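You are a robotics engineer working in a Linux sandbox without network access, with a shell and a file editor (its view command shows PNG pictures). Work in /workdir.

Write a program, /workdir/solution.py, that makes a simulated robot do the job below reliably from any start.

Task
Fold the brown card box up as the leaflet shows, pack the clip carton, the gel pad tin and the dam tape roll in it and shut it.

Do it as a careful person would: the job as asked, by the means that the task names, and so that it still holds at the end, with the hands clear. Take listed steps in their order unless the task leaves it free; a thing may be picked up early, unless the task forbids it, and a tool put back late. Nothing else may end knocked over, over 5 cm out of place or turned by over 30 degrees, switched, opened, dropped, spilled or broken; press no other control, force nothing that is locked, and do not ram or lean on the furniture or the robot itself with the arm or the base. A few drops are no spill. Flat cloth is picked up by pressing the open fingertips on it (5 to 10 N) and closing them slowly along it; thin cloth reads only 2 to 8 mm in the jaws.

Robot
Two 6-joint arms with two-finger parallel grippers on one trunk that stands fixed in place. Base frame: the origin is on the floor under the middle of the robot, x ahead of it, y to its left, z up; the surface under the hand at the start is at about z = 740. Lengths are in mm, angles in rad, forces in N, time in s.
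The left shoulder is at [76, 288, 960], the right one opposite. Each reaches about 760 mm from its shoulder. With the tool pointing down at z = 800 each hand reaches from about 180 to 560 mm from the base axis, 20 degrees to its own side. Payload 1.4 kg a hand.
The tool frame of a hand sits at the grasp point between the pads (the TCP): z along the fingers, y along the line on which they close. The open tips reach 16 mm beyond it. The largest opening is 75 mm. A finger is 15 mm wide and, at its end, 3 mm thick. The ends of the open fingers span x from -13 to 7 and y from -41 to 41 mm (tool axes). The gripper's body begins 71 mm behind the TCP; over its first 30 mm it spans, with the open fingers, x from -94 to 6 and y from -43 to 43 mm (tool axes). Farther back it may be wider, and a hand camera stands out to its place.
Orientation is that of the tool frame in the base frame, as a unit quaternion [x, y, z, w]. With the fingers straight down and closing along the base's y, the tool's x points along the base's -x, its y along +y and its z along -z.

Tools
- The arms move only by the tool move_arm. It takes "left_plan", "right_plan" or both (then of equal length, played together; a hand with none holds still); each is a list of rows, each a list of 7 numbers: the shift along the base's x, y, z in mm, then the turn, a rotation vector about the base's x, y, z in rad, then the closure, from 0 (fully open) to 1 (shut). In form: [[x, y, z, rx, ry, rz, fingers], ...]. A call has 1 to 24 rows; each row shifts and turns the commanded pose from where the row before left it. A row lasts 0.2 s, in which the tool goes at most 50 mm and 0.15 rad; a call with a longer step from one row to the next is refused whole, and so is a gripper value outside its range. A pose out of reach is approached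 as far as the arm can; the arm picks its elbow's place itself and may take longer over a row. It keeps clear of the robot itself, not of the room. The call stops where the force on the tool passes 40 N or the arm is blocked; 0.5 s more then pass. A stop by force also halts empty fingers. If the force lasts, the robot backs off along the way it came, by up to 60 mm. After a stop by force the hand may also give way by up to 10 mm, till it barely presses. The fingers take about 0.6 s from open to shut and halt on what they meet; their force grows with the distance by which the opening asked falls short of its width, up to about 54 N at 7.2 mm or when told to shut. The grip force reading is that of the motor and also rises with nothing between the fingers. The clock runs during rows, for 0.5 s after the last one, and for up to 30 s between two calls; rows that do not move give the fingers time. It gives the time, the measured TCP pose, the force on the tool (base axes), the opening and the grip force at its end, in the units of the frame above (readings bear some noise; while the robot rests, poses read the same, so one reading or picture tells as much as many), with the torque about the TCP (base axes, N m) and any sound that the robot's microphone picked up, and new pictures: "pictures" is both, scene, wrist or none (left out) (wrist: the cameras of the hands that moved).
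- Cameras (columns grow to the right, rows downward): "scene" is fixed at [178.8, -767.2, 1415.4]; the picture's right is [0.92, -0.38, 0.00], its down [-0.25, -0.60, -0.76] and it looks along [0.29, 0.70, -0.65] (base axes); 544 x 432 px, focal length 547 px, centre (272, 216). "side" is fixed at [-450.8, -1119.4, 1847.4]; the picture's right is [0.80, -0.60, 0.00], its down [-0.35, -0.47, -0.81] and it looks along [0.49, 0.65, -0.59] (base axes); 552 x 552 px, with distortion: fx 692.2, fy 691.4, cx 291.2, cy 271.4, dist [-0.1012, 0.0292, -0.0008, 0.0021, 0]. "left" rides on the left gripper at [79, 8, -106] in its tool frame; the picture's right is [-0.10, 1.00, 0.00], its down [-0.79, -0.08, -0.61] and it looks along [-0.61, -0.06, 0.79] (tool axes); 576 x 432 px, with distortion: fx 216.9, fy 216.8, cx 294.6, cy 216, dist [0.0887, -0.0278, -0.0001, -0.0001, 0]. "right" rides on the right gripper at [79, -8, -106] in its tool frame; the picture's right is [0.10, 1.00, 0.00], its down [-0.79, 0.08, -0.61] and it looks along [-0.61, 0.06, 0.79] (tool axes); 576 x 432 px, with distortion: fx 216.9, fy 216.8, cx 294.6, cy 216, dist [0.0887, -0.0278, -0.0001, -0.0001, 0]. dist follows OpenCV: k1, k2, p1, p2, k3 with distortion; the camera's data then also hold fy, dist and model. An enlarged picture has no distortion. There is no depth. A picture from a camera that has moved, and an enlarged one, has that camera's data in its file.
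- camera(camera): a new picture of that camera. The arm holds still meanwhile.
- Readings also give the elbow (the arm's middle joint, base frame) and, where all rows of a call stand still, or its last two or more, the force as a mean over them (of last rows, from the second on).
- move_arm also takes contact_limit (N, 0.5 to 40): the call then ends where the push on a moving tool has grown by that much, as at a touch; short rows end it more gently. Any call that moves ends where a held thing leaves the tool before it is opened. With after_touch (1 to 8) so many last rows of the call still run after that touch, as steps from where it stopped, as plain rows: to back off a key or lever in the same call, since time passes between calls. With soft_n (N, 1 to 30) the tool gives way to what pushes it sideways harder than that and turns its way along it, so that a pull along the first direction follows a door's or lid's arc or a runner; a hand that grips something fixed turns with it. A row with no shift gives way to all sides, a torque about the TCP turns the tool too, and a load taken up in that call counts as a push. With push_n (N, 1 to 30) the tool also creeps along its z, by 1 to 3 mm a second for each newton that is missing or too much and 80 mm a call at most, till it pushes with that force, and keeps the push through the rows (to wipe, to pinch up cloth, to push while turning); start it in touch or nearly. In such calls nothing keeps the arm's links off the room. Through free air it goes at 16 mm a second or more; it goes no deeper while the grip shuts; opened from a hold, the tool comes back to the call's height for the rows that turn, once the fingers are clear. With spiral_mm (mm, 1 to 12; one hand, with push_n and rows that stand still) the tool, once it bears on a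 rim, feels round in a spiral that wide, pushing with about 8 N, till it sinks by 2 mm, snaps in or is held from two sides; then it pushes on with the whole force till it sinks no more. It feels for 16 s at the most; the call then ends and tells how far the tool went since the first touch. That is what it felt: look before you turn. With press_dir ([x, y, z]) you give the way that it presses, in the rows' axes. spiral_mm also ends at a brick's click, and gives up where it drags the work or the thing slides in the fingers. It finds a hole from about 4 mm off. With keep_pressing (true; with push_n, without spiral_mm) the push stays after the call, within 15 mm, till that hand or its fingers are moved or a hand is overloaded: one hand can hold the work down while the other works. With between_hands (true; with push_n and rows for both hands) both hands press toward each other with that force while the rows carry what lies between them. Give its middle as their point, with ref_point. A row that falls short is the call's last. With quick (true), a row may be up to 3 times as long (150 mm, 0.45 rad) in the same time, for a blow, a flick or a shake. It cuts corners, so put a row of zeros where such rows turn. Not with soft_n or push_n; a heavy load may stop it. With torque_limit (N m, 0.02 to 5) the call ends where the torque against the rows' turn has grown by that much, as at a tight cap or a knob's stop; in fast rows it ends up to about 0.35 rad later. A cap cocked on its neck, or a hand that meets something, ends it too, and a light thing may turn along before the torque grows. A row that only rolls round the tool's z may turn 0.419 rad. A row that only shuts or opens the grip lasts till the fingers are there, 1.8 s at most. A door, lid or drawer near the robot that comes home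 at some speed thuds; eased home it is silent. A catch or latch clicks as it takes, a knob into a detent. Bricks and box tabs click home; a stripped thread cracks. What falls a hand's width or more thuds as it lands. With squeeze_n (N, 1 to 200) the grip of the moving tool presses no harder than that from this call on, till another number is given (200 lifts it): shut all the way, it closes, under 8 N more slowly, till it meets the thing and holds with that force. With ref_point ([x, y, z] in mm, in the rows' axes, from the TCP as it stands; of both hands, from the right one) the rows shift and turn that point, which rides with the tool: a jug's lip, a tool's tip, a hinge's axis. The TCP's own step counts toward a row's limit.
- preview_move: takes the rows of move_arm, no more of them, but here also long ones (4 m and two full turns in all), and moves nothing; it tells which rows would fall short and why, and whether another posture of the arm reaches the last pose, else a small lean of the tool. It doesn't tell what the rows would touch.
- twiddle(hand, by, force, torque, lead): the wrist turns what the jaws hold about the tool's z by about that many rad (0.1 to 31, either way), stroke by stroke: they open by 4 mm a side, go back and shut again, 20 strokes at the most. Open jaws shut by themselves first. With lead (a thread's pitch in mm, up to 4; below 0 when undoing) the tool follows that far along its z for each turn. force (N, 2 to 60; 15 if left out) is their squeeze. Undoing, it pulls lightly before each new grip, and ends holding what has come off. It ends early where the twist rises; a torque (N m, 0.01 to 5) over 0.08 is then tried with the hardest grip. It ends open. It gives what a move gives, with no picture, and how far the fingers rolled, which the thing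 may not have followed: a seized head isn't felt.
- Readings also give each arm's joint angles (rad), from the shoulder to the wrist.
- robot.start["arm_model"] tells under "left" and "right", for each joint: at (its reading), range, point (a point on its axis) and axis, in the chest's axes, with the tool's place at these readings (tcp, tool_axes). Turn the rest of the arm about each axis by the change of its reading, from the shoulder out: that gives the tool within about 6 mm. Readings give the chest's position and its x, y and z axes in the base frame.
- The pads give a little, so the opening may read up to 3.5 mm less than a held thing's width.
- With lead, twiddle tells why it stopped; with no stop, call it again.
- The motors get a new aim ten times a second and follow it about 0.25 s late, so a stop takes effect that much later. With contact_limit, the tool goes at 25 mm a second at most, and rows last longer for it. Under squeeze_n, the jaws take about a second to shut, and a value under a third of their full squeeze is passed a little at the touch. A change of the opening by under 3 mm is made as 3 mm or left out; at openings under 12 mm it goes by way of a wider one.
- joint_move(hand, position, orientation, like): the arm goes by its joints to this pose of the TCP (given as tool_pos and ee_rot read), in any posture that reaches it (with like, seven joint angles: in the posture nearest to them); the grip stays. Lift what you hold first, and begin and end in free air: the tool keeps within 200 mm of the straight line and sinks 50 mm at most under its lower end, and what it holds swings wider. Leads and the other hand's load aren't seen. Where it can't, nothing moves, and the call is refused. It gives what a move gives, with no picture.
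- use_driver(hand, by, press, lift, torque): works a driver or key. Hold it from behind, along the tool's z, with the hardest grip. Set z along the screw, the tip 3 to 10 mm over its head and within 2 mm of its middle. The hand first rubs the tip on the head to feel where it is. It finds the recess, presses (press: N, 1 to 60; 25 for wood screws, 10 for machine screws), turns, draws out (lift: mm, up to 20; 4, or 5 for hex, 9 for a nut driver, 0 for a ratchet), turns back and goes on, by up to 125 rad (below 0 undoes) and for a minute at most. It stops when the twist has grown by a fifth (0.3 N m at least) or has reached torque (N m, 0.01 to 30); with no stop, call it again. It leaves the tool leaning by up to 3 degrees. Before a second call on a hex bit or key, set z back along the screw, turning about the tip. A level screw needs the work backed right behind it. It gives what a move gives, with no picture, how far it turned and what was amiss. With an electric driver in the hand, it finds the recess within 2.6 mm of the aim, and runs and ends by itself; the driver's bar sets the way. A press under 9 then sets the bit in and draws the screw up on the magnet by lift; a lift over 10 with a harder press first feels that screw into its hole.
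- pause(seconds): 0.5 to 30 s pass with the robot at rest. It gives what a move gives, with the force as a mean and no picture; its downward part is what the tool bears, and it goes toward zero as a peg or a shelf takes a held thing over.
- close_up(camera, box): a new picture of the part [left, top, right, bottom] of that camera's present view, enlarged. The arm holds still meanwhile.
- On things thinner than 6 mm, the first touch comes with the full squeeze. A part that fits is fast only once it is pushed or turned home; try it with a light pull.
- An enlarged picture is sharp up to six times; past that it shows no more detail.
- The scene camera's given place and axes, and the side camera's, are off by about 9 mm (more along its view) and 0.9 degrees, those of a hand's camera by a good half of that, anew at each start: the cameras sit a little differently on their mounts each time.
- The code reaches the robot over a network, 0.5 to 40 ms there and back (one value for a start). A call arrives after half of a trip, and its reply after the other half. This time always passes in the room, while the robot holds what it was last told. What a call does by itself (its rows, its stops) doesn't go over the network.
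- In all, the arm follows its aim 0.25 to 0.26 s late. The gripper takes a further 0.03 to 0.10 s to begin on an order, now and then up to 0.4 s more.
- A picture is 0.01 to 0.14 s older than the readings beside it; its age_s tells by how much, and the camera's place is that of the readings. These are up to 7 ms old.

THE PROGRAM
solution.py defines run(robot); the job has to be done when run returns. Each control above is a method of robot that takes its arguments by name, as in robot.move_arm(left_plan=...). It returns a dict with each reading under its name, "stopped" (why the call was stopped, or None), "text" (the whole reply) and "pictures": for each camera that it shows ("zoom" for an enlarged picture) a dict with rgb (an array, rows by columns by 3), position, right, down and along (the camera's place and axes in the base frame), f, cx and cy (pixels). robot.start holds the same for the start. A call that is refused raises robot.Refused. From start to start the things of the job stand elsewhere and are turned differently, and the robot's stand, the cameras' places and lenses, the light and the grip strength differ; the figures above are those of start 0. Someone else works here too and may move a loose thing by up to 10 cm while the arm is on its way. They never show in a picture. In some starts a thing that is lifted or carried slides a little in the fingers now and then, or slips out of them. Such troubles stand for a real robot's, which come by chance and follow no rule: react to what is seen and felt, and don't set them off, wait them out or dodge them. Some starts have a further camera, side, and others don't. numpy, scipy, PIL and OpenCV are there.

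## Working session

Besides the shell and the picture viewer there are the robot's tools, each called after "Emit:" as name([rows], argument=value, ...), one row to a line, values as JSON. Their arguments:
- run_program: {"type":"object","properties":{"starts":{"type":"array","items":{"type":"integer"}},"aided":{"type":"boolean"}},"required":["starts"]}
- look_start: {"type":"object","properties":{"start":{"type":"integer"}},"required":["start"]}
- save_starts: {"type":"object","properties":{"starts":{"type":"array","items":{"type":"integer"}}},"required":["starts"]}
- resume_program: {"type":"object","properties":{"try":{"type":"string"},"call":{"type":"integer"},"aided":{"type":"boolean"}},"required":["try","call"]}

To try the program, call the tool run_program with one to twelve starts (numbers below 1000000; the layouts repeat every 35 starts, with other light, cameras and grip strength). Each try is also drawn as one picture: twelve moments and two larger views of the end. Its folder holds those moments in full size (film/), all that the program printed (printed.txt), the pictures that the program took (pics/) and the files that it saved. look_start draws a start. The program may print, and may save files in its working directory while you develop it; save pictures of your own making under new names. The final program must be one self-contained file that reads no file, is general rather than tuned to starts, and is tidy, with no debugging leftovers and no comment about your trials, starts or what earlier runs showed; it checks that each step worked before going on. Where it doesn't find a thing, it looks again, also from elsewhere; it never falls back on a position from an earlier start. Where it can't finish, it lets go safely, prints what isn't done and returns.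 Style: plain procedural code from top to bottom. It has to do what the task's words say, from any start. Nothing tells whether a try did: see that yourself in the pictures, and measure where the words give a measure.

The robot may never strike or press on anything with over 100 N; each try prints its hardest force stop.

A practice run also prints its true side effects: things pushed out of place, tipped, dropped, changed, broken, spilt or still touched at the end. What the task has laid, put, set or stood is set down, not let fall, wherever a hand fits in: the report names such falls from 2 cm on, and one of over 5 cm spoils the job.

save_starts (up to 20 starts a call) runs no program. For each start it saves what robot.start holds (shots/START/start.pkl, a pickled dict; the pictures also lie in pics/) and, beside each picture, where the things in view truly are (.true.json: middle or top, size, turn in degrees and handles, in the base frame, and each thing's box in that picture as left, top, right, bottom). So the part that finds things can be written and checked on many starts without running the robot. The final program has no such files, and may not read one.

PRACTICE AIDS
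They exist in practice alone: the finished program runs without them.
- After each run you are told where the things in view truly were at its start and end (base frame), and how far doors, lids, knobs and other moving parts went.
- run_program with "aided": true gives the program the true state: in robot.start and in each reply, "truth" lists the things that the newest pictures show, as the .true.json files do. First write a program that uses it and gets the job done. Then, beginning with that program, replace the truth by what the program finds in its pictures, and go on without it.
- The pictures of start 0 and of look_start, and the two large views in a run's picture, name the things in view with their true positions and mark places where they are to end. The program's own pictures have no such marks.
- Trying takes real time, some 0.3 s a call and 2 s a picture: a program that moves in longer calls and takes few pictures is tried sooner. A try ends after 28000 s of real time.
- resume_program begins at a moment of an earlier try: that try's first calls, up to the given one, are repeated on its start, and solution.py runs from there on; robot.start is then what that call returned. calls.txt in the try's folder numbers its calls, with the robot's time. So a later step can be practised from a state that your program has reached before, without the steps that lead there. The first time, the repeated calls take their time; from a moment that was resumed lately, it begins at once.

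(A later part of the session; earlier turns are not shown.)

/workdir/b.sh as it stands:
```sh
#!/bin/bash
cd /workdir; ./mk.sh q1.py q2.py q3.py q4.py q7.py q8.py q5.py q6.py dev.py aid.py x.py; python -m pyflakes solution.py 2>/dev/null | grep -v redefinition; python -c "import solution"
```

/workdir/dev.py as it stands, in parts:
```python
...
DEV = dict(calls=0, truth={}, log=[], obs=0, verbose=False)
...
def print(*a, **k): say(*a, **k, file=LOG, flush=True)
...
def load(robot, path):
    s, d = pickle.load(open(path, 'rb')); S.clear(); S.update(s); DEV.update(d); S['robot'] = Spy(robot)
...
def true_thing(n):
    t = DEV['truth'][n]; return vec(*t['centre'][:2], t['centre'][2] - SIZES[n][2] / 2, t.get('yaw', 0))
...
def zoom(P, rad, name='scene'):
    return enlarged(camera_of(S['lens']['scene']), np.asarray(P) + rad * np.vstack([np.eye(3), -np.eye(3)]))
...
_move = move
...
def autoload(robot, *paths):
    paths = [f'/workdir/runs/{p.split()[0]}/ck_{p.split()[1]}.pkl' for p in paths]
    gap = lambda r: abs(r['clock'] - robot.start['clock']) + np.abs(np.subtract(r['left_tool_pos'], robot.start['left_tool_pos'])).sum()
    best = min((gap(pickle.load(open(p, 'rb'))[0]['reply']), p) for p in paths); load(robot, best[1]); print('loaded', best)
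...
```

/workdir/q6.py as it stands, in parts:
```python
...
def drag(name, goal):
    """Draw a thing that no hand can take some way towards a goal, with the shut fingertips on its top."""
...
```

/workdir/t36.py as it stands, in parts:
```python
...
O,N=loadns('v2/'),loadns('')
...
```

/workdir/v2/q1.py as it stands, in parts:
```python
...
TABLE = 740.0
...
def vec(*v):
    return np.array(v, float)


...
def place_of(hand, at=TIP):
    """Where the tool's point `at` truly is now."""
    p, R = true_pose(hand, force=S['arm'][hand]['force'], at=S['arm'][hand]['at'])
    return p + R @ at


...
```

Emit:
run_program(starts=[70,121,74,78], aided=true)

```text
start 70: the program ran to its end; ended at 545 s after 183 calls; force stops 0; side effects: none; picture: runs/102_start70/film.png
truly, at the start (base frame, mm): brown card box middle [493.0, -165.0, 741.0], turned -3.0 degrees; clip carton middle [290.0, 75.0, 750.0], turned 175.0 degrees; brown card box inside top [493.0, -164.0, 743.0], turned -3.0 degrees; gel pad tin middle [468.0, -421.0, 749.0], turned 92.0 degrees; dam tape roll middle [348.0, 253.0, 749.0], turned -4.0 degrees; brown card box left lid wing middle [403.0, 25.0, 741.0], turned to 0.0 degrees (shut 90.0, open 0.0); brown card box left front ear middle [377.0, -254.0, 741.0], turned to -0.0 degrees (shut 90.0, open 0.0); brown card box left side middle [382.0, -159.0, 741.0], turned to -0.0 degrees (shut 90.0, open 0.0); brown card box left back ear middle [387.0, -66.0, 741.0], turned to 0.0 degrees (shut 90.0, open 0.0); brown card box lid flap middle [507.0, 101.0, 741.0], turned to 0.0 degrees (shut 90.0, open 0.0); brown card box lid middle [503.0, 17.0, 741.0], turned to -0.0 degrees (shut 90.0, open 0.0); brown card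 box front wall middle [487.0, -259.0, 741.0], turned to -0.0 degrees (shut 90.0, open 0.0); brown card box wall top middle [486.0, -287.0, 741.0], turned to -0.0 degrees (shut 90.0, open 0.0); brown card box inner wall middle [484.0, -314.0, 741.0], turned to 0.0 degrees (shut 90.0, open 0.0); brown card box back wall middle [498.0, -72.0, 741.0], turned to -0.0 degrees (shut 90.0, open 0.0); brown card box right lid wing middle [603.0, 14.0, 741.0], turned to 0.0 degrees (shut 90.0, open 0.0)
truly, at the end (base frame, mm): brown card box middle [274.0, -26.0, 742.0], turned -75.0 degrees; clip carton middle [398.0, 347.0, 750.0], turned -136.0 degrees; brown card box inside top [276.0, -25.0, 743.0], turned -75.0 degrees; gel pad tin middle [397.0, -409.0, 749.0], turned 102.0 degrees; dam tape roll middle [400.0, 449.0, 749.0], turned 60.0 degrees; brown card box right side middle [302.0, -133.0, 742.0], turned to -0.0 degrees (shut 90.0, open 0.0); brown card box left back ear middle [336.0, 105.0, 742.0], turned to 0.2 degrees (shut 90.0, open 0.0); brown card box right front ear middle [210.0, -157.0, 742.0], turned to 0.2 degrees (shut 90.0, open 0.0); brown card box left lid wing middle [428.0, 118.0, 742.0], turned to -0.0 degrees (shut 90.0, open 0.0); brown card box right back ear middle [392.0, -110.0, 742.0], turned to 0.0 degrees (shut 90.0, open 0.0); brown card box left side middle [246.0, 82.0, 742.0], turned to -0.1 degrees (shut 90.0, open 0.0); brown card box right lid wing middle [478.0, -76.0, 742.0], turned to 0.5 degrees (shut 90.0, open 0.0); brown card box front wall middle [183.0, -49.0, 742.0], turned to -0.0 degrees (shut 90.0, open 0.0); brown card box left front ear middle [154.0, 58.0, 742.0], turned to 0.2 degrees (shut 90.0, open 0.0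); brown card box back wall middle [365.0, -2.0, 742.0], turned to 0.0 degrees (shut 90.0, open 0.0); brown card box wall top middle [156.0, -56.0, 742.0], turned to -0.1 degrees (shut 90.0, open 0.0)
truly, parts that move: brown card box left lid wing turns from 90 (shut) to 0 (open) degrees: 0 at the start, 0 to 0.3 on the way, -0 at the end; brown card box left front ear turns from 90 (shut) to 0 (open) degrees: -0 at the start, -0 to 0.3 on the way, 0.2 at the end; brown card box left side turns from 90 (shut) to 0 (open) degrees: -0 at the start, -0.1 to 0.2 on the way, -0.1 at the end; brown card box left back ear turns from 90 (shut) to 0 (open) degrees: 0 at the start, 0 to 0.3 on the way, 0.2 at the end; brown card box lid flap turns from 90 (shut) to 0 (open) degrees: 0 at the start, 0 to 0.8 on the way, 0.7 at the end; brown card box lid turns from 90 (shut) to 0 (open) degrees: -0 at the start, -0 to 0.1 on the way, -0 at the end; brown card box front wall turns from 90 (shut) to 0 (open) degrees: -0 at the start, -0 to 0.3 on the way, -0 at the end; brown card box wall top turns from 90 (shut) to 0 (open) degrees: -0 at the start, -0.1 to -0 on the way, -0.1 at the end

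start 121: the program ran to its end; ended at 726 s after 236 calls; force stops 0; side effects: none; picture: runs/102_start121/film.png
truly, at the start (base frame, mm): brown card box middle [349.0, 143.0, 741.0], turned 40.0 degrees; clip carton middle [301.0, -193.0, 750.0], turned -133.0 degrees; brown card box inside top [348.0, 145.0, 743.0], turned 40.0 degrees; gel pad tin middle [235.0, -85.0, 749.0], turned 164.0 degrees; dam tape roll middle [433.0, 307.0, 749.0], turned 164.0 degrees; brown card box right back ear middle [373.0, 286.0, 741.0], turned to 0.0 degrees (shut 90.0, open 0.0); brown card box back wall middle [288.0, 215.0, 741.0], turned to -0.0 degrees (shut 90.0, open 0.0); brown card box left front ear middle [326.0, -1.0, 741.0], turned to -0.0 degrees (shut 90.0, open 0.0); brown card box right side middle [433.0, 216.0, 741.0], turned to 0.0 degrees (shut 90.0, open 0.0); brown card box right lid wing middle [305.0, 349.0, 741.0], turned to 0.0 degrees (shut 90.0, open 0.0); brown card box lid middle [231.0, 282.0, 741.0], turned to -0.0 degrees (shut 90.0, open 0.0); brown card box inner wall middle [446.0, 30.0, 741.0], turned to -0.0 degrees (shut 90.0, open 0.0); brown card box left side middle [264.0, 71.0, 741.0], turned to -0.0 degrees (shut 90.0, open 0.0); brown card box wall top middle [428.0, 51.0, 741.0], turned to -0.0 degrees (shut 90.0, open 0.0); brown card box front wall middle [410.0, 72.0, 741.0], turned to -0.0 degrees (shut 90.0, open 0.0); brown card box right front ear middle [495.0, 143.0, 741.0], turned to -0.0 degrees (shut 90.0, open 0.0)
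truly, at the end (base frame, mm): brown card box middle [349.0, 17.0, 742.0], turned -93.0 degrees; clip carton middle [409.0, -405.0, 750.0], turned -135.0 degrees; brown card box inside top [351.0, 17.0, 743.0], turned -93.0 degrees; gel pad tin middle [304.0, -404.0, 749.0], turned -146.0 degrees; dam tape roll middle [405.0, 407.0, 766.0], turned -150.0 degrees; brown card box left side middle [356.0, 128.0, 742.0], turned to 0.1 degrees (shut 90.0, open 0.0); brown card box left front ear middle [261.0, 133.0, 742.0], turned to 0.1 degrees (shut 90.0, open 0.0); brown card box left back ear middle [449.0, 122.0, 742.0], turned to 0.4 degrees (shut 90.0, open 0.0); brown card box right side middle [343.0, -94.0, 742.0], turned to -0.0 degrees (shut 90.0, open 0.0); brown card box right back ear middle [436.0, -99.0, 742.0], turned to 0.6 degrees (shut 90.0, open 0.0); brown card box right front ear middle [248.0, -88.0, 742.0], turned to 0.0 degrees (shut 90.0, open 0.0); brown card box front wall middle [256.0, 23.0, 742.0], turned to 0.0 degrees (shut 90.0, open 0.0); brown card box left lid wing middle [540.0, 106.0, 742.0], turned to 0.3 degrees (shut 90.0, open 0.0); brown card box wall top middle [228.0, 24.0, 742.0], turned to 0.2 degrees (shut 90.0, open 0.0); brown card box right lid wing middle [528.0, -94.0, 742.0], turned to 0.1 degrees (shut 90.0, open 0.0); brown card box inner wall middle [201.0, 26.0, 742.0], turned to 0.0 degrees (shut 90.0, open 0.0)
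truly, parts that move: brown card box right back ear turns from 90 (shut) to 0 (open) degrees: 0 at the start, 0 to 0.7 on the way, 0.6 at the end; brown card box back wall turns from 90 (shut) to 0 (open) degrees: -0 at the start, -0 to -0 on the way, -0 at the end; brown card box left front ear turns from 90 (shut) to 0 (open) degrees: -0 at the start, -0.1 to 0.1 on the way, 0.1 at the end; brown card box right side turns from 90 (shut) to 0 (open) degrees: 0 at the start, 0 to 0.4 on the way, -0 at the end; brown card box right lid wing turns from 90 (shut) to 0 (open) degrees: 0 at the start, 0 to 0.1 on the way, 0.1 at the end; brown card box lid turns from 90 (shut) to 0 (open) degrees: -0 at the start, -0 to 0.1 on the way, -0 at the end; brown card box inner wall turns from 90 (shut) to 0 (open) degrees: -0 at the start, -0 to -0 on the way, 0 at the end; brown card box left side turns from 90 (shut) to 0 (open) degrees: -0 at the start, -0 to 0.1 on the way, 0.1 at the end

start 74: the program crashed; ended at 486 s after 158 calls; force stops 0; side effects: none; picture: runs/102_start74/film.png
truly, at the start (base frame, mm): brown card box middle [457.0, 44.0, 741.0], turned -97.0 degrees; clip carton middle [474.0, -180.0, 750.0], turned 127.0 degrees; brown card box inside top [459.0, 44.0, 743.0], turned -97.0 degrees; gel pad tin middle [388.0, -222.0, 749.0], turned 89.0 degrees; dam tape roll middle [564.0, 239.0, 749.0], turned 42.0 degrees; brown card box inner wall middle [309.0, 62.0, 741.0], turned to -0.0 degrees (shut 90.0, open 0.0); brown card box left front ear middle [377.0, 166.0, 741.0], turned to -0.0 degrees (shut 90.0, open 0.0); brown card box wall top middle [337.0, 59.0, 741.0], turned to -0.0 degrees (shut 90.0, open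 0.0); brown card box front wall middle [364.0, 56.0, 741.0], turned to -0.0 degrees (shut 90.0, open 0.0); brown card box right front ear middle [350.0, -54.0, 741.0], turned to -0.0 degrees (shut 90.0, open 0.0); brown card box left side middle [471.0, 155.0, 741.0], turned to 0.0 degrees (shut 90.0, open 0.0); brown card box right side middle [444.0, -66.0, 741.0], turned to 0.0 degrees (shut 90.0, open 0.0); brown card box left back ear middle [563.0, 143.0, 741.0], turned to 0.0 degrees (shut 90.0, open 0.0); brown card box back wall middle [551.0, 33.0, 741.0], turned to -0.0 degrees (shut 90.0, open 0.0); brown card box right back ear middle [537.0, -77.0, 741.0], turned to 0.0 degrees (shut 90.0, open 0.0); brown card box left lid wing middle [653.0, 122.0, 741.0], turned to 0.0 degrees (shut 90.0, open 0.0)
truly, at the end (base frame, mm): brown card box middle [447.0, 8.0, 742.0], turned -94.0 degrees; clip carton middle [717.0, -204.0, 750.0], turned 91.0 degrees; brown card box inside top [449.0, 8.0, 743.0], turned -94.0 degrees; gel pad tin middle [681.0, -145.0, 749.0], turned 51.0 degrees; dam tape roll middle [659.0, 54.0, 752.0], turned 41.0 degrees; brown card box left front ear middle [360.0, 125.0, 742.0], turned to 0.1 degrees (shut 90.0, open 0.0); brown card box left side middle [455.0, 119.0, 742.0], turned to 0.1 degrees (shut 90.0, open 0.0)
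truly, parts that move: brown card box inner wall turns from 90 (shut) to 0 (open) degrees: -0 at the start, -0 to -0 on the way, -0 at the end; brown card box left front ear turns from 90 (shut) to 0 (open) degrees: -0 at the start, -0 to 0.1 on the way, 0.1 at the end; brown card box wall top turns from 90 (shut) to 0 (open) degrees: -0 at the start, -0 to -0 on the way, -0 at the end; brown card box front wall turns from 90 (shut) to 0 (open) degrees: -0 at the start, -0.3 to -0 on the way, -0.3 at the end; brown card box right front ear turns from 90 (shut) to 0 (open) degrees: -0 at the start, -0 to 0.4 on the way, 0.4 at the end; brown card box left side turns from 90 (shut) to 0 (open) degrees: 0 at the start, 0 to 0.1 on the way, 0.1 at the end; brown card box right side turns from 90 (shut) to 0 (open) degrees: 0 at the start, -0.1 to 0.1 on the way, 0.1 at the end; brown card box left back ear turns from 90 (shut) to 0 (open) degrees: 0 at the start, 0 to 0.1 on the way, 0.1 at the end
Traceback (most recent call last):
  File "solution.py", line 2224, in run
    awkward('clip carton', 705, -200, 90); awkward('gel pad tin', 735, 250, np.nan); awkward('dam tape roll', 700, 60, np.nan)
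                                                                                     ~~~~~~~^^^^^^^^^^^^^^^^^^^^^^^^^^^^^^^^^^
  File "solution.py", line 2214, in awkward
    S['cams'] = look_from(POSTS[0]); find_things(name)
                                     ~~~~~~~~~~~^^^^^^
  File "solution.py", line 2202, in find_things
    try: _find_things(*names)
         ~~~~~~~~~~~~^^^^^^^^
  File "solution.py", line 1208, in find_things
    raise Trouble(f'the {name} is not to be seen')
<run_path>.Trouble: the dam tape roll is not to be seen

start 78: the program ran to its end; ended at 717 s after 229 calls; force stops 0; side effects: none; picture: runs/102_start78/film.png
truly, at the start (base frame, mm): brown card box middle [404.0, 41.0, 741.0], turned -71.0 degrees; clip carton middle [456.0, -155.0, 750.0], turned -144.0 degrees; brown card box inside top [405.0, 42.0, 743.0], turned -71.0 degrees; gel pad tin middle [574.0, -188.0, 749.0], turned -108.0 degrees; dam tape roll middle [463.0, 340.0, 749.0], turned 59.0 degrees; brown card box left side middle [367.0, 146.0, 741.0], turned to -0.0 degrees (shut 90.0, open 0.0); brown card box left front ear middle [278.0, 115.0, 741.0], turned to -0.0 degrees (shut 90.0, open 0.0); brown card box left back ear middle [456.0, 177.0, 741.0], turned to 0.0 degrees (shut 90.0, open 0.0); brown card box front wall middle [315.0, 11.0, 741.0], turned to -0.0 degrees (shut 90.0, open 0.0); brown card box back wall middle [492.0, 72.0, 741.0], turned to -0.0 degrees (shut 90.0, open 0.0); brown card box wall top middle [289.0, 2.0, 741.0], turned to -0.0 degrees (shut 90.0, open 0.0); brown card box left lid wing middle [546.0, 197.0, 741.0], turned to 0.0 degrees (shut 90.0, open 0.0); brown card box inner wall middle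 [263.0, -7.0, 741.0], turned to 0.0 degrees (shut 90.0, open 0.0); brown card box lid middle [576.0, 101.0, 741.0], turned to -0.0 degrees (shut 90.0, open 0.0); brown card box right side middle [440.0, -64.0, 741.0], turned to -0.0 degrees (shut 90.0, open 0.0); brown card box right front ear middle [350.0, -95.0, 741.0], turned to -0.0 degrees (shut 90.0, open 0.0)
truly, at the end (base frame, mm): brown card box middle [394.0, 20.0, 742.0], turned -95.0 degrees; clip carton middle [442.0, -415.0, 750.0], turned -107.0 degrees; brown card box inside top [396.0, 19.0, 743.0], turned -95.0 degrees; gel pad tin middle [545.0, -410.0, 749.0], turned 136.0 degrees; dam tape roll middle [434.0, 354.0, 749.0], turned 49.0 degrees; brown card box left front ear middle [310.0, 139.0, 742.0], turned to 0.1 degrees (shut 90.0, open 0.0); brown card box left side middle [404.0, 130.0, 742.0], turned to 0.2 degrees (shut 90.0, open 0.0); brown card box right side middle [384.0, -91.0, 742.0], turned to 0.0 degrees (shut 90.0, open 0.0); brown card box right front ear middle [290.0, -82.0, 742.0], turned to 0.3 degrees (shut 90.0, open 0.0); brown card box left back ear middle [497.0, 122.0, 742.0], turned to 0.1 degrees (shut 90.0, open 0.0); brown card box right back ear middle [477.0, -99.0, 742.0], turned to 0.7 degrees (shut 90.0, open 0.0); brown card box front wall middle [301.0, 28.0, 742.0], turned to -0.0 degrees (shut 90.0, open 0.0); brown card box wall top middle [273.0, 31.0, 741.0], turned to 0.0 degrees (shut 90.0, open 0.0); brown card box inner wall middle [246.0, 33.0, 741.0], turned to 0.0 degrees (shut 90.0, open 0.0); brown card box right lid wing middle [570.0, -97.0, 742.0], turned to 0.0 degrees (shut 90.0, open 0.0); brown card box back wall middle [488.0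, 11.0, 742.0], turned to 0.0 degrees (shut 90.0, open 0.0)
truly, parts that move: brown card box left side turns from 90 (shut) to 0 (open) degrees: -0 at the start, -0 to 0.2 on the way, 0.2 at the end; brown card box left front ear turns from 90 (shut) to 0 (open) degrees: -0 at the start, -0 to 0.1 on the way, 0.1 at the end; brown card box left back ear turns from 90 (shut) to 0 (open) degrees: 0 at the start, 0 to 0.2 on the way, 0.1 at the end; brown card box front wall turns from 90 (shut) to 0 (open) degrees: -0 at the start, -0 to -0 on the way, -0 at the end; brown card box back wall turns from 90 (shut) to 0 (open) degrees: -0 at the start, -0 to -0 on the way, 0 at the end; brown card box wall top turns from 90 (shut) to 0 (open) degrees: -0 at the start, -0 to -0 on the way, 0 at the end; brown card box left lid wing turns from 90 (shut) to 0 (open) degrees: 0 at the start, 0 to 0.1 on the way, 0.1 at the end; brown card box inner wall turns from 90 (shut) to 0 (open) degrees: 0 at the start, 0 to 0 on the way, 0 at the end
```

```bash
cd /workdir && for s in 121 74 78 70; do echo "=== $s"; grep -v "^CHECK\|grasp\|^off\|^scene" runs/102_start$s/log.txt | cut -c1-175 | sed 's/\(clip \|gel pad \|dam tape \)//g' | tail -n +2; done | awk 'length>0' | head -230
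```

```text
=== 121
  found #1 +2 carton [ 294. -194.  740.   47.] err 0 -1 0; tin [227.5 -85.  740.    0. ] err -0 -0 0; roll [424.5 306.  740.    0. ] err -1 -1 0
  found #2 +0 carton [ 294.5 -194.   740.    47. ] err 1 -1 0; tin [227.5 -85.  740.    0. ] err -0 -0 0; roll [424.5 306.  740.    0. ] err -1 -1 0
> 24 set_aside carton t 100
  hover #3 0.92 carton [ 296.  -190.5  740.    49. ] err 2 2 2
  found #4 +2 carton [ 402.5 -412.   740.    43. ] err 2 -3 0; tin [227. -85. 740.   0.] err -1 -0 0; roll [424.5 306.  740.    0. ] err -1 -1 0
> 38 set_aside tin t 136
  hover #5 0.84 tin [227.5 -84.  740.    0. ] err -0 1 0
  found #6 +2 carton [ 404. -414.  740.   40.] err 1 -3 -1; tin [ 298.5 -411.   740.     0. ] err 1 -3 0; roll [424.  306.5 740.    0. ] err -2 -1 0
> 54 set_aside roll t 189
  hover #7 0.89 roll [426.5 305.5 740.    0. ] err 1 -2 0
  found #8 +2 carton [ 406. -415.  740.   40.] err 3 -4 -1; tin [ 299.5 -412.5  740.     0. ] err 2 -5 0; roll [405. 449. 740.   0.] err -1 -1 0
  seen #9 0.74 342 144 40.6  | err 0.0 0.5 0.1 
> 73 slide_blank [338.   0. -90.] t 235
   STOP 81 slide_blank:1276 None ["right hand out of reach, approached as far as the arm can: row 1 (row 1: the arm would meet the robot's body; short by 4.0 mm and 0.017 rad)
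Drawing back: a move was cut short (out of reach)
   STOP 84 back_off:807 None ["right hand out of reach, approached as far as the arm can: row 1 (row 1: the arm would meet the robot's body; short by 26.0 mm and 0.0 rad)"]
  seen #10 0.03 353 125 33.4  | err -19.3 143.7 74.2 
  seen #11 0.12 402 -4 -24.4  | err 30.3 14.8 16.5 
  seen #12 0.82 371 -20 -40.8  | err -0.9 -1.2 0.0 
> 91 slide_blank [338.   0. -90.] t 281
  seen #13 0.84 345 -23 -83.3  | err -0.0 -0.5 -0.0 
> 102 slide_blank [338.   0. -90.] t 308
  seen #14 0.77 336 -8 -88.0  | err -0.0 -1.1 0.0 
> 113 carry carton t 333
  hover #15 0.97 carton [ 404.5 -412.   740.    42. ] err 2 -1 1
Drawing back: the hand missed the carton
  found #16 +0 carton [ 382.5 -353.   740.    38. ] err 2 -3 0
> 125 drag carton t 361
  found #17 +0 carton [ 281. -332.  740.   40.] err 0 -1 1
> 130 drag carton t 380
  found #18 +0 carton [ 181.  -328.5  740.    42. ] err 0 -3 2
> 135 drag carton t 394
> 139 carry tin t 404
  hover #19 0.69 tin [ 298.5 -409.5  740.     0. ] err 1 -2 0
   STOP 149 carry:1829 None ['right hand out of reach, approached as far as the arm can: row 11 (row 11: the arm would meet the other arm; short by 8.0 mm and 0.017 rad)']
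Drawing back: a move was cut short (out of reach)
  found #20 +0 tin [ 290.5 -401.5  740.     0. ] err -0 -2 0
> 157 drag tin t 468
  found #21 +0 tin [ 274.5 -308.5  740.     0. ] err 1 -2 0
> 162 drag tin t 487
  found #22 +0 tin [ 264.5 -228.   740.     0. ] err -0 -1 0
> 167 drag tin t 504
no plan roll [ 560. -230.  740.   nan]
  found #23 +2 roll [405.5 449.  740.    0. ] err -0 -1 0
> 174 drag roll t 534
  found #24 +2 roll [404.5 449.  740.    0. ] err -1 -1 0
> 181 drag roll t 558
  found #25 +4 roll [428.5 414.5 740.    0. ] err 5 -3 0 TILT 90
> 190 drag roll t 588
AWKWARD
  found #26 +4 carton [ 211.  -332.5  740.    41. ] err 0 -3 1; tin [ 255.5 -136.5  740.     0. ] err -0 -1 0; roll [400.5 404.  740.    0. ] err 3 -3 0 TILT 90
> 199 set_aside carton t 621
  hover #27 0.92 carton [ 211.  -330.5  740.    38. ] err 0 -1 -2
  found #28 +4 carton [ 403.5 -408.   740.    45. ] err 2 -3 0; tin [ 255. -137.  740.    0.] err -1 -1 0; roll [401. 404. 740.   0.] err 3 -3 0 TILT 90
> 214 set_aside tin t 667
  hover #29 0.78 tin [ 256. -137.  740.    0.] err 0 -1 0
  found #30 +4 carton [ 405. -406.  740.   46.] err 3 -1 1; tin [ 298. -405.  740.    0.] err 1 -1 0; roll [401. 404. 740.   0.] err 3 -3 0 TILT 90
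  seen #31 0.87 341 17 -93.4  | err -0.9 -0.5 0.1 
=== 74
  found #1 +2 carton [ 470. -173.  740.  129.] err 3 0 2; tin [ 387.  -218.5  740.     0. ] err 6 -3 0; roll [554.5 243.  740.    0. ] err -3 -3 0
  found #2 +0 carton [ 470.5 -171.5  740.   128. ] err 3 2 1; tin [ 384.5 -215.   740.     0. ] err 3 0 0; roll [554.5 243.  740.    0. ] err -3 -3 0
> 24 set_aside carton t 97
  hover #3 0.97 carton [ 470.  -172.5  740.   128. ] err 3 1 1
  found #4 +2 carton [ 415.5 -408.5  740.   136. ] err 7 -0 1; tin [ 385.5 -216.   740.     0. ] err 4 -1 0; roll [555.5 243.  740.    0. ] err -2 -3 0
> 37 set_aside tin t 134
  hover #5 0.85 tin [ 385. -215.  740.    0.] err 4 0 0
Drawing back: the hand missed the tin
  found #6 +2 carton [ 414.5 -411.   740.   135. ] err 6 -3 0; tin [ 372. -305.  740.    0.] err 6 -3 0; roll [554.5 243.  740.    0. ] err -3 -3 0
> 51 set_aside tin t 170
  hover #7 0.87 tin [ 371.  -307.5  740.     0. ] err 5 -5 0
  found #8 +2 carton [ 415. -409.  740.  135.] err 7 -1 0; tin [ 519.  -405.5  740.     0. ] err 7 -0 0; roll [555.  243.5 740.    0. ] err -2 -2 0
> 66 set_aside roll t 208
  hover #9 0.96 roll [558.5 243.  740.    0. ] err 1 -3 0
  found #10 +0 carton [ 416.  -412.5  740.   135. ] err 8 -4 0; tin [ 521.  -408.5  740.     0. ] err 9 -3 0; roll [446.5 351.5 740.    0. ] err -4 -0 0
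  seen #11 0.85 450 52 -96.4  | err -0.5 0.5 0.6 
> 81 slide_blank [338.   0. -90.] t 246
  seen #12 0.90 343 8 -91.9  | err 0.4 -1.1 0.4 
> 90 carry carton t 267
  hover #13 0.98 carton [ 414.5 -410.   740.   136. ] err 6 -2 1
  found #14 +0 carton [ 559.5 -197.5  740.    91. ] err 3 -0 1
> 104 drag carton t 300
  found #15 +0 carton [ 660.  -194.5  740.    91. ] err 4 1 1
> 109 drag carton t 318
  found #16 +0 carton [ 715.  -195.5  740.    91. ] err 5 2 0
no plan tin [560. 250. 740.  nan]
  found #17 +0 tin [ 519.5 -407.   740.     0. ] err 7 -2 0
> 115 drag tin t 343
  found #18 +0 tin [ 554. -312.  740.    0.] err 5 0 0
> 120 drag tin t 361
  found #19 +0 tin [ 592.5 -222.   740.     0. ] err 3 0 0
> 125 drag tin t 376
> 129 carry roll t 388
  hover #20 0.87 roll [447.5 352.  740.    0. ] err -3 0 0
  found #21 +4 roll [561.5  51.5 740.    0. ] err 5 -7 0
> 149 drag roll t 454
=== 78
  found #1 +0 carton [ 456. -156.  740.   38.] err 3 -2 2; tin [ 574. -188.  740.    0.] err 3 -1 0; roll [460.  341.5 740.    0. ] err -0 1 0
  found #2 +0 carton [ 456. -156.  740.   38.] err 3 -2 2; tin [ 574. -188.  740.    0.] err 3 -1 0; roll [460.  341.5 740.    0. ] err -0 1 0
> 21 set_aside carton t 86
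  hover #3 0.98 carton [ 454.5 -155.   740.    36. ] err 1 -1 0
  found #4 +0 carton [ 407.  -408.5  740.    44. ] err 3 -2 -1; tin [ 575. -188.  740.    0.] err 4 -1 0; roll [460.  341.5 740.    0. ] err -0 1 0
> 33 set_aside tin t 118
  hover #5 0.88 tin [ 572.5 -187.   740.     0. ] err 1 0 0
  found #6 +0 carton [ 407.  -408.5  740.    45. ] err 3 -2 0; tin [ 512. -412.  740.    0.] err 5 -2 0; roll [460.  341.5 740.    0. ] err -0 1 0
  seen #7 0.91 401 42 -70.7  | err -0.6 0.3 0.3 
> 53 slide_blank [338.   0. -90.] t 166
  seen #8 0.90 343 -4 -88.1  | err 0.4 -0.7 0.2 
> 64 carry carton t 190
  hover #9 0.98 carton [ 406.5 -406.5  740.    45. ] err 2 -0 0
  found #10 +0 carton [ 562. -199.  740.   92.] err 3 0 2
> 82 drag carton t 228
  found #11 +0 carton [ 660. -198.  740.   92.] err 4 -1 2
> 87 drag carton t 246
  found #12 +0 carton [ 713.5 -193.   740.    92. ] err 4 0 1
no plan tin [560. 250. 740.  nan]
  found #13 +0 tin [ 510.5 -412.   740.     0. ] err 3 -2 0
> 93 drag tin t 269
  found #14 +0 tin [ 541.5 -318.5  740.     0. ] err 3 -1 0
> 98 drag tin t 286
  found #15 +0 tin [ 575.  -220.5  740.     0. ] err 3 -0 0
> 103 drag tin t 304
> 107 carry roll t 315
  hover #16 0.87 roll [462.  340.5 740.    0. ] err 2 -0 0
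  found #17 +4 roll [563.  67. 740.   0.] err 6 7 0
> 125 drag roll t 373
  found #18 +4 roll [663.  61. 740.   0.] err 10 9 0
> 134 drag roll t 406
  found #19 +4 roll [684.  48. 740.   0.] err 6 1 0
> 143 drag roll t 438
AWKWARD
  found #20 +4 carton [ 731.  -210.5  740.    71. ] err 5 -1 -4; tin [ 694. -160.  740.    0.] err 3 -1 0; roll [705.  56. 740.   0.] err 7 4 0
> 152 set_aside carton t 471
  found #21 +4 carton [ 644. -214.  740.   71.] err 4 -2 -3; tin [ 661. -149.  740.    0.] err 3 -1 0; roll [706.5  59.5 740.    0. ] err 8 6 0
> 161 set_aside carton t 507
  hover #22 0.89 carton [ 641.5 -210.   740.    74. ] err 1 2 0
  found #23 +4 carton [ 443.5 -417.5  740.   136. ] err 4 -3 63; tin [ 661.5 -148.   740.     0. ] err 3 0 0; roll [705.  56. 740.   0.] err 7 2 0
> 182 set_aside tin t 562
  hover #24 0.77 tin [ 660.5 -146.5  740.     0. ] err 2 2 0
  found #25 +4 carton [ 443.5 -417.5  740.   136. ] err 4 -3 63; tin [ 545. -411.  740.    0.] err 3 -2 0; roll [705.   56.5 740.    0. ] err 8 2 0
> 200 set_aside roll t 616
  found #26 +4 carton [ 446.  -419.5  740.   136. ] err 7 -5 63; tin [ 545. -411.  740.    0.] err 3 -2 0; roll [615.  67. 740.   0.] err 8 8 0
> 209 set_aside roll t 659
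  hover #27 0.80 roll [610.5  54.  740.    0. ] err 3 -5 0
  hover #28 0.81 roll [612.  53. 740.   0.] err 5 -6 0
  found #29 +0 carton [ 445.  -415.5  740.   136. ] err 6 -1 63; tin [ 545. -411.  740.    0.] err 3 -2 0; roll [431.  355.5 740.    0. ] err -0 1 0
  seen #30 0.28 368 22 -94.9  | err -23.1 1.8 0.4 
  seen #31 0.84 391 20 -95.0  | err -0.9 -0.2 0.3 
=== 70
  found #1 +0 carton [294.5  76.  740.  170. ] err -2 1 -5; tin [ 476. -422.  740.    0.] err 1 -1 0; roll [353.5 253.  740.    0. ] err -1 0 0
  found #2 +0 carton [294.5  76.  740.  170. ] err -2 1 -5; tin [ 476. -422.  740.    0.] err 1 -1 0; roll [353.5 253.  740.    0. ] err -1 0 0
> 21 set_aside carton t 86
  hover #3 0.97 carton [295.5  75.5 740.   -6. ] err -1 1 -1
  found #4 +0 carton [403. 352. 740. 152.] err -2 3 1; tin [ 476. -422.  740.    0.] err 1 -1 0; roll [354.  254.5 740.    0. ] err -1 2 0
> 35 set_aside roll t 123
  hover #5 0.95 roll [355.  251.5 740.    0. ] err 0 -1 0
  found #6 +0 carton [404.5 351.  740.  148. ] err -0 2 -3; tin [ 476. -422.  740.    0.] err 1 -1 0; roll [298.  353.5 740.    0. ] err -3 3 0
  seen #7 0.86 499 -165 -3.0  | err -0.5 -0.0 0.1 
> 49 slide_blank [338.   0. -90.] t 162
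  seen #8 0.09 340 15 -97.6  | err -36.4 123.7 -46.3 
  seen #9 0.87 377 -109 -51.1  | err -0.1 -0.0 0.2 
> 60 slide_blank [338.   0. -90.] t 189
  seen #10 0.91 340 -13 -84.7  | err -0.1 0.4 0.3 
> 71 slide_blank [338.   0. -90.] t 217
  seen #11 0.89 334 -3 -89.1  | err -0.4 0.9 -0.0 
no plan carton [ 270. -330.  740.   90.]
  found #12 +0 carton [404.5 351.  740.  151. ] err -0 2 0
> 82 drag carton t 245
  found #13 +0 carton [390. 207. 740.   8.] err -1 1 3
> 87 drag carton t 263
  found #14 +0 carton [366.5 117.  740.    4. ] err -2 1 -1
> 93 drag carton t 282
no plan tin [270. 320. 740.  nan]
  found #15 +0 tin [ 476. -422.  740.    0.] err 1 -1 0
> 100 drag tin t 308
  found #16 +0 tin [ 441. -331.  740.    0.] err 0 -1 0
> 105 drag tin t 326
  found #17 +0 tin [ 412.5 -243.   740.     0. ] err -0 -1 0
> 110 drag tin t 343
no plan roll [ 560. -230.  740.   nan]
  found #18 +0 roll [298.  353.5 740.    0. ] err -3 3 0
> 115 drag roll t 364
  found #19 +0 roll [318.5 293.5 740.    0. ] err -2 3 0
> 120 drag roll t 382
  found #20 +0 roll [370.  220.5 740.    0. ] err -2 4 0
> 125 drag roll t 401
AWKWARD
  found #21 +0 carton [287. 149. 740.  17.] err -1 1 0; tin [ 385.5 -164.   740.     0. ] err -0 0 0; roll [404. 168. 740.   0.] err -1 1 0
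> 131 set_aside carton t 421
  hover #22 0.97 carton [286.5 149.  740.   18. ] err -1 1 1
  found #23 +0 carton [404. 350. 740.  43.] err -1 3 -1; tin [ 385.5 -164.5  740.     0. ] err -0 -0 0; roll [404. 168. 740.   0.] err -1 1 0
> 146 set_aside tin t 455
  hover #24 0.81 tin [ 387. -164.  740.    0.] err 1 0 0
  found #25 +0 carton [403. 350. 740.  42.] err -2 3 -2; tin [ 405.  -406.5  740.     0. ] err 1 3 0; roll [404. 168. 740.   0.] err -1 1 0
> 161 set_aside roll t 490
  hover #26 0.94 roll [405.  166.5 740.    0. ] err 0 -0 0
  found #27 +2 carton [403.5 350.  740.   42. ] err -1 3 -2; tin [ 405.  -406.5  740.     0. ] err 1 3 0; roll [405.  449.5 740.    0. ] err -2 1 0
  seen #28 0.18 333 -13 -77.2  | err 51.7 13.2 -1.9 
  seen #29 0.81 280 -25 -75.3  | err -0.7 0.4 -0.0 
```

```bash
cd /workdir && cat > t40.py <<'E'
import sys,pickle,copy,numpy as np,cv2
from t36 import N
S=N['S']; name=sys.argv[2]; o=pickle.load(open(sys.argv[1],'rb')); S.update(o['S']); ims=[]
for c in o['cams']:
    m=N['thing_mask'](name,c); print(N['search_thing'](name,c,m),N['spot_thing'](name,c),o['things'].get(name))
    px=N['project'](c,N['thing_points'](name,o['things'][name])).mean(0); x,y=np.int32(px)
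    im=np.pad(np.dstack([c['rgb'],np.uint8(m*255)]),((400,400),(400,400),(0,0)))[max(y+360,0):y+440,max(x+360,0):x+440]
    if im.shape[:2]!=(80,80): im=np.zeros((80,80,4),np.uint8)
    ims.append(np.vstack([cv2.resize(c['rgb'],(400,300)),np.hstack([cv2.resize(im[...,:3],(200,200),interpolation=0),cv2.resize(np.dstack([im[...,3]]*3),(200,200),interpolation=0)])]))
cv2.imwrite(sys.argv[3],np.hstack(ims)[...,::-1])
E
ls runs/102_start74/obs* | tail -2; python t40.py runs/102_start74/obs_022.pkl 'dam tape roll' v1.png; python t40.py runs/102_start78/obs_029.pkl 'clip carton' v2.png
```

```text
runs/102_start74/obs_021.pkl
runs/102_start74/obs_022.pkl
(np.float32(0.64768165), array([652.,  60., 740.,   0.])) (np.float64(0.4341740342369874), array([655.,  68., 740.,   0.])) [659.  54. 743.  41.]
(np.float32(0.57346284), array([652.,  58., 740.,   0.])) (np.float64(0.4798137898963528), array([661.,  52., 740.,   0.])) [659.  54. 743.  41.]
(np.float32(0.61904466), array([654.,  62., 740.,   0.])) (np.float64(0.4803131855281929), array([660.,  67., 740.,   0.])) [659.  54. 743.  41.]
(np.float32(0.2693351), array([ 458., -406.,  740.,   60.])) (0, array([ 458., -406.,  740.,   60.])) [ 442. -415.  740. -107.]
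(np.float32(0.13501078), array([224., 108., 740.,  30.])) (0, array([224., 108., 740.,  30.])) [ 442. -415.  740. -107.]
(np.float32(0.7702395), array([ 442., -426.,  740.,  165.])) (np.float64(0.7570220226958218), array([ 445., -416.,  740.,  136.])) [ 442. -415.  740. -107.]
```

View /workdir/v1.png

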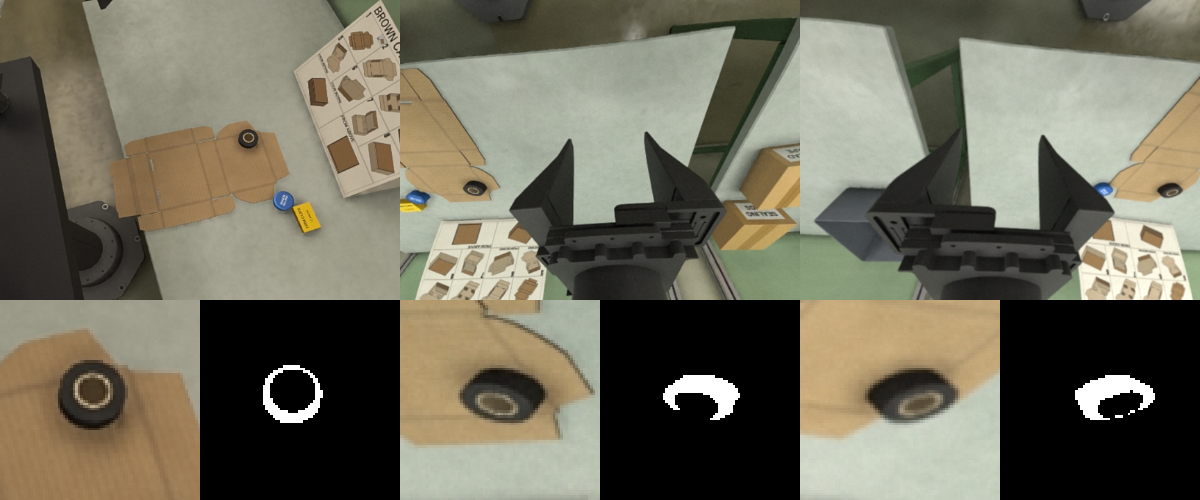

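View /workdir/v2.png

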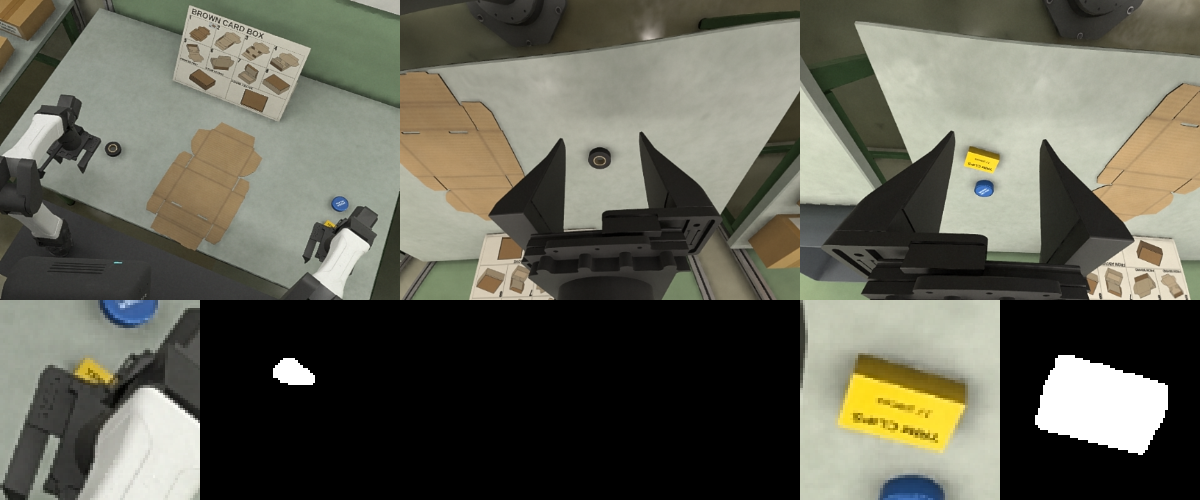

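```bash
cd /workdir && grep -n "def brownness" -A8 q2.py; for c in 174 181; do python dry2.py runs/102_start121/ck_$c.pkl "drag('dam tape roll', vec(735,-230,740)); print(S['arm']['left']['R']*100, S['arm']['right']['R']*100)" | cut -c1-200; done; sed -n 172,192p runs/102_start121/calls.txt | tr '\n' ';'
```

```text
165:def brownness(rgb):
166-    """Red over blue: high on card, low on the table and the robot, whatever the shade."""
167-    rgb = cv2.GaussianBlur(rgb.astype(np.float32), (0, 0), 0.8) + 12
168-    return np.log(rgb[..., 0] / rgb[..., 2])
169-
170-
171-def card_mask(rgb):
172-    """+1 on card, -1 on bright things of other colours, 0 on dark ones."""
173-    brown, bright = brownness(rgb), cv2.blur(rgb.max(2), (3, 3)) > 70
172 527.2 s move_arm;173 530.5 s move_arm;174 534.4 s move_arm;175 540.3 s move_arm;176 542.3 s move_arm;177 544.8 s move_arm;178 546.6 s move_arm;179 550.6 s move_arm;180 554.2 s move_arm;181 558.4 s move_arm;182 563.8 s move_arm;183 565.8 s move_arm;184 568.4 s move_arm;185 570.1 s move_arm;186 574.1 s move_arm;187 577.1 s move_arm;188 580.7 s move_arm;189 583.9 s move_arm;190 588.4 s move_arm;191 593.8 s move_arm;192 595.8 s move_arm;Traceback (most recent call last):
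  File "/workdir/dry2.py", line 25, in <module>
    exec(sys.argv[2],G)
    ~~~~^^^^^^^^^^^^^^^
  File "<string>", line 1, in <module>
  File "<string>", line 1857, in drag
  File "<string>", line 777, in travel
  File "/workdir/dry2.py", line 19, in mv
    tips=[(a['p']+a['R']@[0,k*37.5*(1-a['grip']),16]-S.get('origin',0))@S.get('axes',np.eye(3)) for k in (1,-1)]
           ~~~~~~~~~~~~~~~~~~~~~~~~~~~~~~~~~~~~~~~~~^~~~~~~~~~~~~~~~~~
TypeError: unsupported operand type(s) for -: 'float' and 'NoneType'
Traceback (most recent call last):
  File "/workdir/dry2.py", line 25, in <module>
    exec(sys.argv[2],G)
    ~~~~^^^^^^^^^^^^^^^
  File "<string>", line 1, in <module>
  File "<string>", line 1857, in drag
  File "<string>", line 777, in travel
  File "/workdir/dry2.py", line 19, in mv
    tips=[(a['p']+a['R']@[0,k*37.5*(1-a['grip']),16]-S.get('origin',0))@S.get('axes',np.eye(3)) for k in (1,-1)]
           ~~~~~~~~~~~~~~~~~~~~~~~~~~~~~~~~~~~~~~~~~^~~~~~~~~~~~~~~~~~
TypeError: unsupported operand type(s) for -: 'float' and 'NoneType'
```

```bash
cd /workdir && for c in 174 181; do python dry2.py runs/102_start121/ck_$c.pkl "S['origin']=np.zeros(3); S['axes']=np.eye(3); drag('dam tape roll', vec(735,-230,740)); print((S['arm']['left']['R']*100).tolist())" | cut -c1-200; done; python - <<'E'
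import pickle
for n in (23,24,25):
    o=pickle.load(open(f'/workdir/runs/102_start121/obs_{n:03d}.pkl','rb')); t=o['truth']['dam tape roll']; print(t['centre'],t['yaw'],t['tilt'],t['call'])
E
```

```text
1857 r m=0.22 x=178 low=152 tips [ 280. -342.  900.] [ 280. -418.  900.] lean 0 cmd-off 4 | l m=0.17 x=298 low=40 tips [409. 442. 788.] [409. 442. 788.] lean 0 cmd-off 12 gap=432
1858 l m=0.45 x=349 low=10 tips [409. 442. 758.] [409. 442. 758.] lean 0 cmd-off 30 gap=658
1859 l m=0.48 x=354 low=10 tips [448. 361. 758.] [448. 361. 758.] lean 0 cmd-off 31 gap=588
1860 l m=0.67 x=389 low=10 tips [448. 361. 788.] [448. 361. 788.] lean 0 cmd-off 14 gap=583
[[-25.881904510252074, 96.59258262890683, 0.0], [96.59258262890683, 25.881904510252074, 0.0], [0.0, 0.0, -100.0]]
1857 r m=0.22 x=178 low=152 tips [ 280. -342.  900.] [ 280. -418.  900.] lean 0 cmd-off 4 | l m=0.17 x=298 low=40 tips [408. 442. 788.] [408. 442. 788.] lean 0 cmd-off 12 gap=432
1858 l m=0.45 x=348 low=10 tips [408. 442. 758.] [408. 442. 758.] lean 0 cmd-off 30 gap=657
1859 l m=0.48 x=353 low=10 tips [447. 361. 758.] [447. 361. 758.] lean 0 cmd-off 31 gap=588
1860 l m=0.67 x=388 low=10 tips [447. 361. 788.] [447. 361. 788.] lean 0 cmd-off 14 gap=583
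[[-25.881904510252074, 96.59258262890683, 0.0], [96.59258262890683, 25.881904510252074, 0.0], [0.0, 0.0, -100.0]]
[413.0, 450.0, 749.0] 164.0 0 174
[413.0, 450.0, 749.0] 164.0 0 181
[431.0, 417.0, 766.0] -151.0 90 190
```

```bash
cd /workdir && cat > x.py <<'E'
def run(robot):
    autoload(robot, '102_start121 174')
    om = globals()['move']
    def mv(ways, **kw):
        kw['pictures'] = 'both'; _move(ways, **kw); r = S['reply']
        print(place_of('left'), r['left_ft_force'], r['left_width'], true_thing('dam tape roll'), DEV['truth']['dam tape roll']['tilt']); zoom(place_of('left'), 50)
    globals()['move'] = mv
    drag('dam tape roll', vec(735, -230, TABLE))
E
./b.sh
```

```text
(no output)
```

Emit:
resume_program(try="102_start121", call=174, aided=true)

```text
start 121: the program ran to its end; ended at 546 s after 8 calls; force stops 0; side effects: none; picture: runs/103_start121/film.png
truly, at the start (base frame, mm): brown card box middle [349.0, 143.0, 741.0], turned 40.0 degrees; clip carton middle [301.0, -193.0, 750.0], turned -133.0 degrees; brown card box inside top [348.0, 145.0, 743.0], turned 40.0 degrees; gel pad tin middle [235.0, -85.0, 749.0], turned 164.0 degrees; dam tape roll middle [433.0, 307.0, 749.0], turned 164.0 degrees; brown card box right back ear middle [373.0, 286.0, 741.0], turned to 0.0 degrees (shut 90.0, open 0.0); brown card box back wall middle [288.0, 215.0, 741.0], turned to -0.0 degrees (shut 90.0, open 0.0); brown card box left front ear middle [326.0, -1.0, 741.0], turned to -0.0 degrees (shut 90.0, open 0.0); brown card box right side middle [433.0, 216.0, 741.0], turned to 0.0 degrees (shut 90.0, open 0.0); brown card box right lid wing middle [305.0, 349.0, 741.0], turned to 0.0 degrees (shut 90.0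, open 0.0); brown card box lid middle [231.0, 282.0, 741.0], turned to -0.0 degrees (shut 90.0, open 0.0); brown card box inner wall middle [446.0, 30.0, 741.0], turned to -0.0 degrees (shut 90.0, open 0.0); brown card box left side middle [264.0, 71.0, 741.0], turned to -0.0 degrees (shut 90.0, open 0.0); brown card box wall top middle [428.0, 51.0, 741.0], turned to -0.0 degrees (shut 90.0, open 0.0); brown card box front wall middle [410.0, 72.0, 741.0], turned to -0.0 degrees (shut 90.0, open 0.0); brown card box right front ear middle [495.0, 143.0, 741.0], turned to -0.0 degrees (shut 90.0, open 0.0)
truly, at the end (base frame, mm): brown card box middle [349.0, 17.0, 742.0], turned -93.0 degrees; clip carton middle [218.0, -330.0, 750.0], turned -140.0 degrees; brown card box inside top [351.0, 17.0, 743.0], turned -93.0 degrees; gel pad tin middle [263.0, -136.0, 749.0], turned -147.0 degrees; dam tape roll middle [429.0, 418.0, 766.0], turned -160.0 degrees; brown card box left back ear middle [449.0, 122.0, 742.0], turned to 0.4 degrees (shut 90.0, open 0.0); brown card box left side middle [356.0, 128.0, 742.0], turned to 0.1 degrees (shut 90.0, open 0.0); brown card box left lid wing middle [540.0, 106.0, 742.0], turned to 0.3 degrees (shut 90.0, open 0.0); brown card box left front ear middle [261.0, 133.0, 742.0], turned to 0.1 degrees (shut 90.0, open 0.0); leaflet middle [724.0, 175.0, 873.0], turned -76.0 degrees; brown card box right side middle [343.0, -94.0, 742.0], turned to -0.0 degrees (shut 90.0, open 0.0); brown card box right front ear middle [248.0, -88.0, 742.0], turned to 0.0 degrees (shut 90.0, open 0.0); brown card box back wall middle [443.0, 12.0, 742.0], turned to -0.0 degrees (shut 90.0, open 0.0); brown card box lid middle [531.0,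 6.0, 742.0], turned to -0.0 degrees (shut 90.0, open 0.0); brown card box right back ear middle [436.0, -99.0, 742.0], turned to 0.6 degrees (shut 90.0, open 0.0); brown card box lid flap middle [615.0, 1.0, 742.0], turned to 0.3 degrees (shut 90.0, open 0.0)
truly, parts that move: brown card box right back ear turns from 90 (shut) to 0 (open) degrees: 0 at the start, 0 to 0.7 on the way, 0.6 at the end; brown card box back wall turns from 90 (shut) to 0 (open) degrees: -0 at the start, -0 to -0 on the way, -0 at the end; brown card box left front ear turns from 90 (shut) to 0 (open) degrees: -0 at the start, -0.1 to 0.1 on the way, 0.1 at the end; brown card box right side turns from 90 (shut) to 0 (open) degrees: 0 at the start, 0 to 0.4 on the way, -0 at the end; brown card box right lid wing turns from 90 (shut) to 0 (open) degrees: 0 at the start, 0 to 0.1 on the way, 0.1 at the end; brown card box lid turns from 90 (shut) to 0 (open) degrees: -0 at the start, -0 to 0.1 on the way, -0 at the end; brown card box inner wall turns from 90 (shut) to 0 (open) degrees: -0 at the start, -0 to -0 on the way, 0 at the end; brown card box left side turns from 90 (shut) to 0 (open) degrees: -0 at the start, -0 to 0.1 on the way, 0.1 at the end
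```

```bash
cd /workdir && cat runs/103_start121/log.txt; ls runs/103_start121/pics; python - <<'E'
import glob,cv2,numpy as np
d='/workdir/runs/103_start121/pics/'
a=[cv2.resize(cv2.imread(f),(360,280)) for f in sorted(glob.glob(d+'*zoom.png'))][:4]; b=[cv2.resize(cv2.imread(f),(360,280)) for f in sorted(glob.glob(d+'*left.png'))][-4:]
cv2.imwrite('/workdir/v1.png',np.vstack([np.hstack(a),np.hstack(b)]))
E
```

```text
loaded (np.float64(0.20000000000004547), '/workdir/runs/102_start121/ck_174.pkl')
[405.9 442.  783.7] [0.9, -1.4, 2.6] 0.0 [413. 450. 740. 164.] 0
[405.5 441.8 755.9] [1.0, -0.2, 9.7] 0.0 [413. 450. 740. 164.] 0
[448.3 340.9 743.3] [-6.4, 0.0, 1.1] 0.0 [ 429.  418.  757. -160.] 90
[450.6 352.7 789.5] [0.8, -0.7, -1.9] 0.0 [ 429.  418.  757. -160.] 90
214_left.json
214_left.png
214_right.json
214_right.png
214_scene.json
214_scene.png
215_left.json
215_left.png
215_right.json
215_right.png
215_scene.json
215_scene.png
216_zoom.json
216_zoom.png
217_left.json
217_left.png
217_scene.json
217_scene.png
218_zoom.json
218_zoom.png
219_left.json
219_left.png
219_scene.json
219_scene.png
220_zoom.json
220_zoom.png
221_left.json
221_left.png
221_scene.json
221_scene.png
222_zoom.json
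222_zoom.png
```

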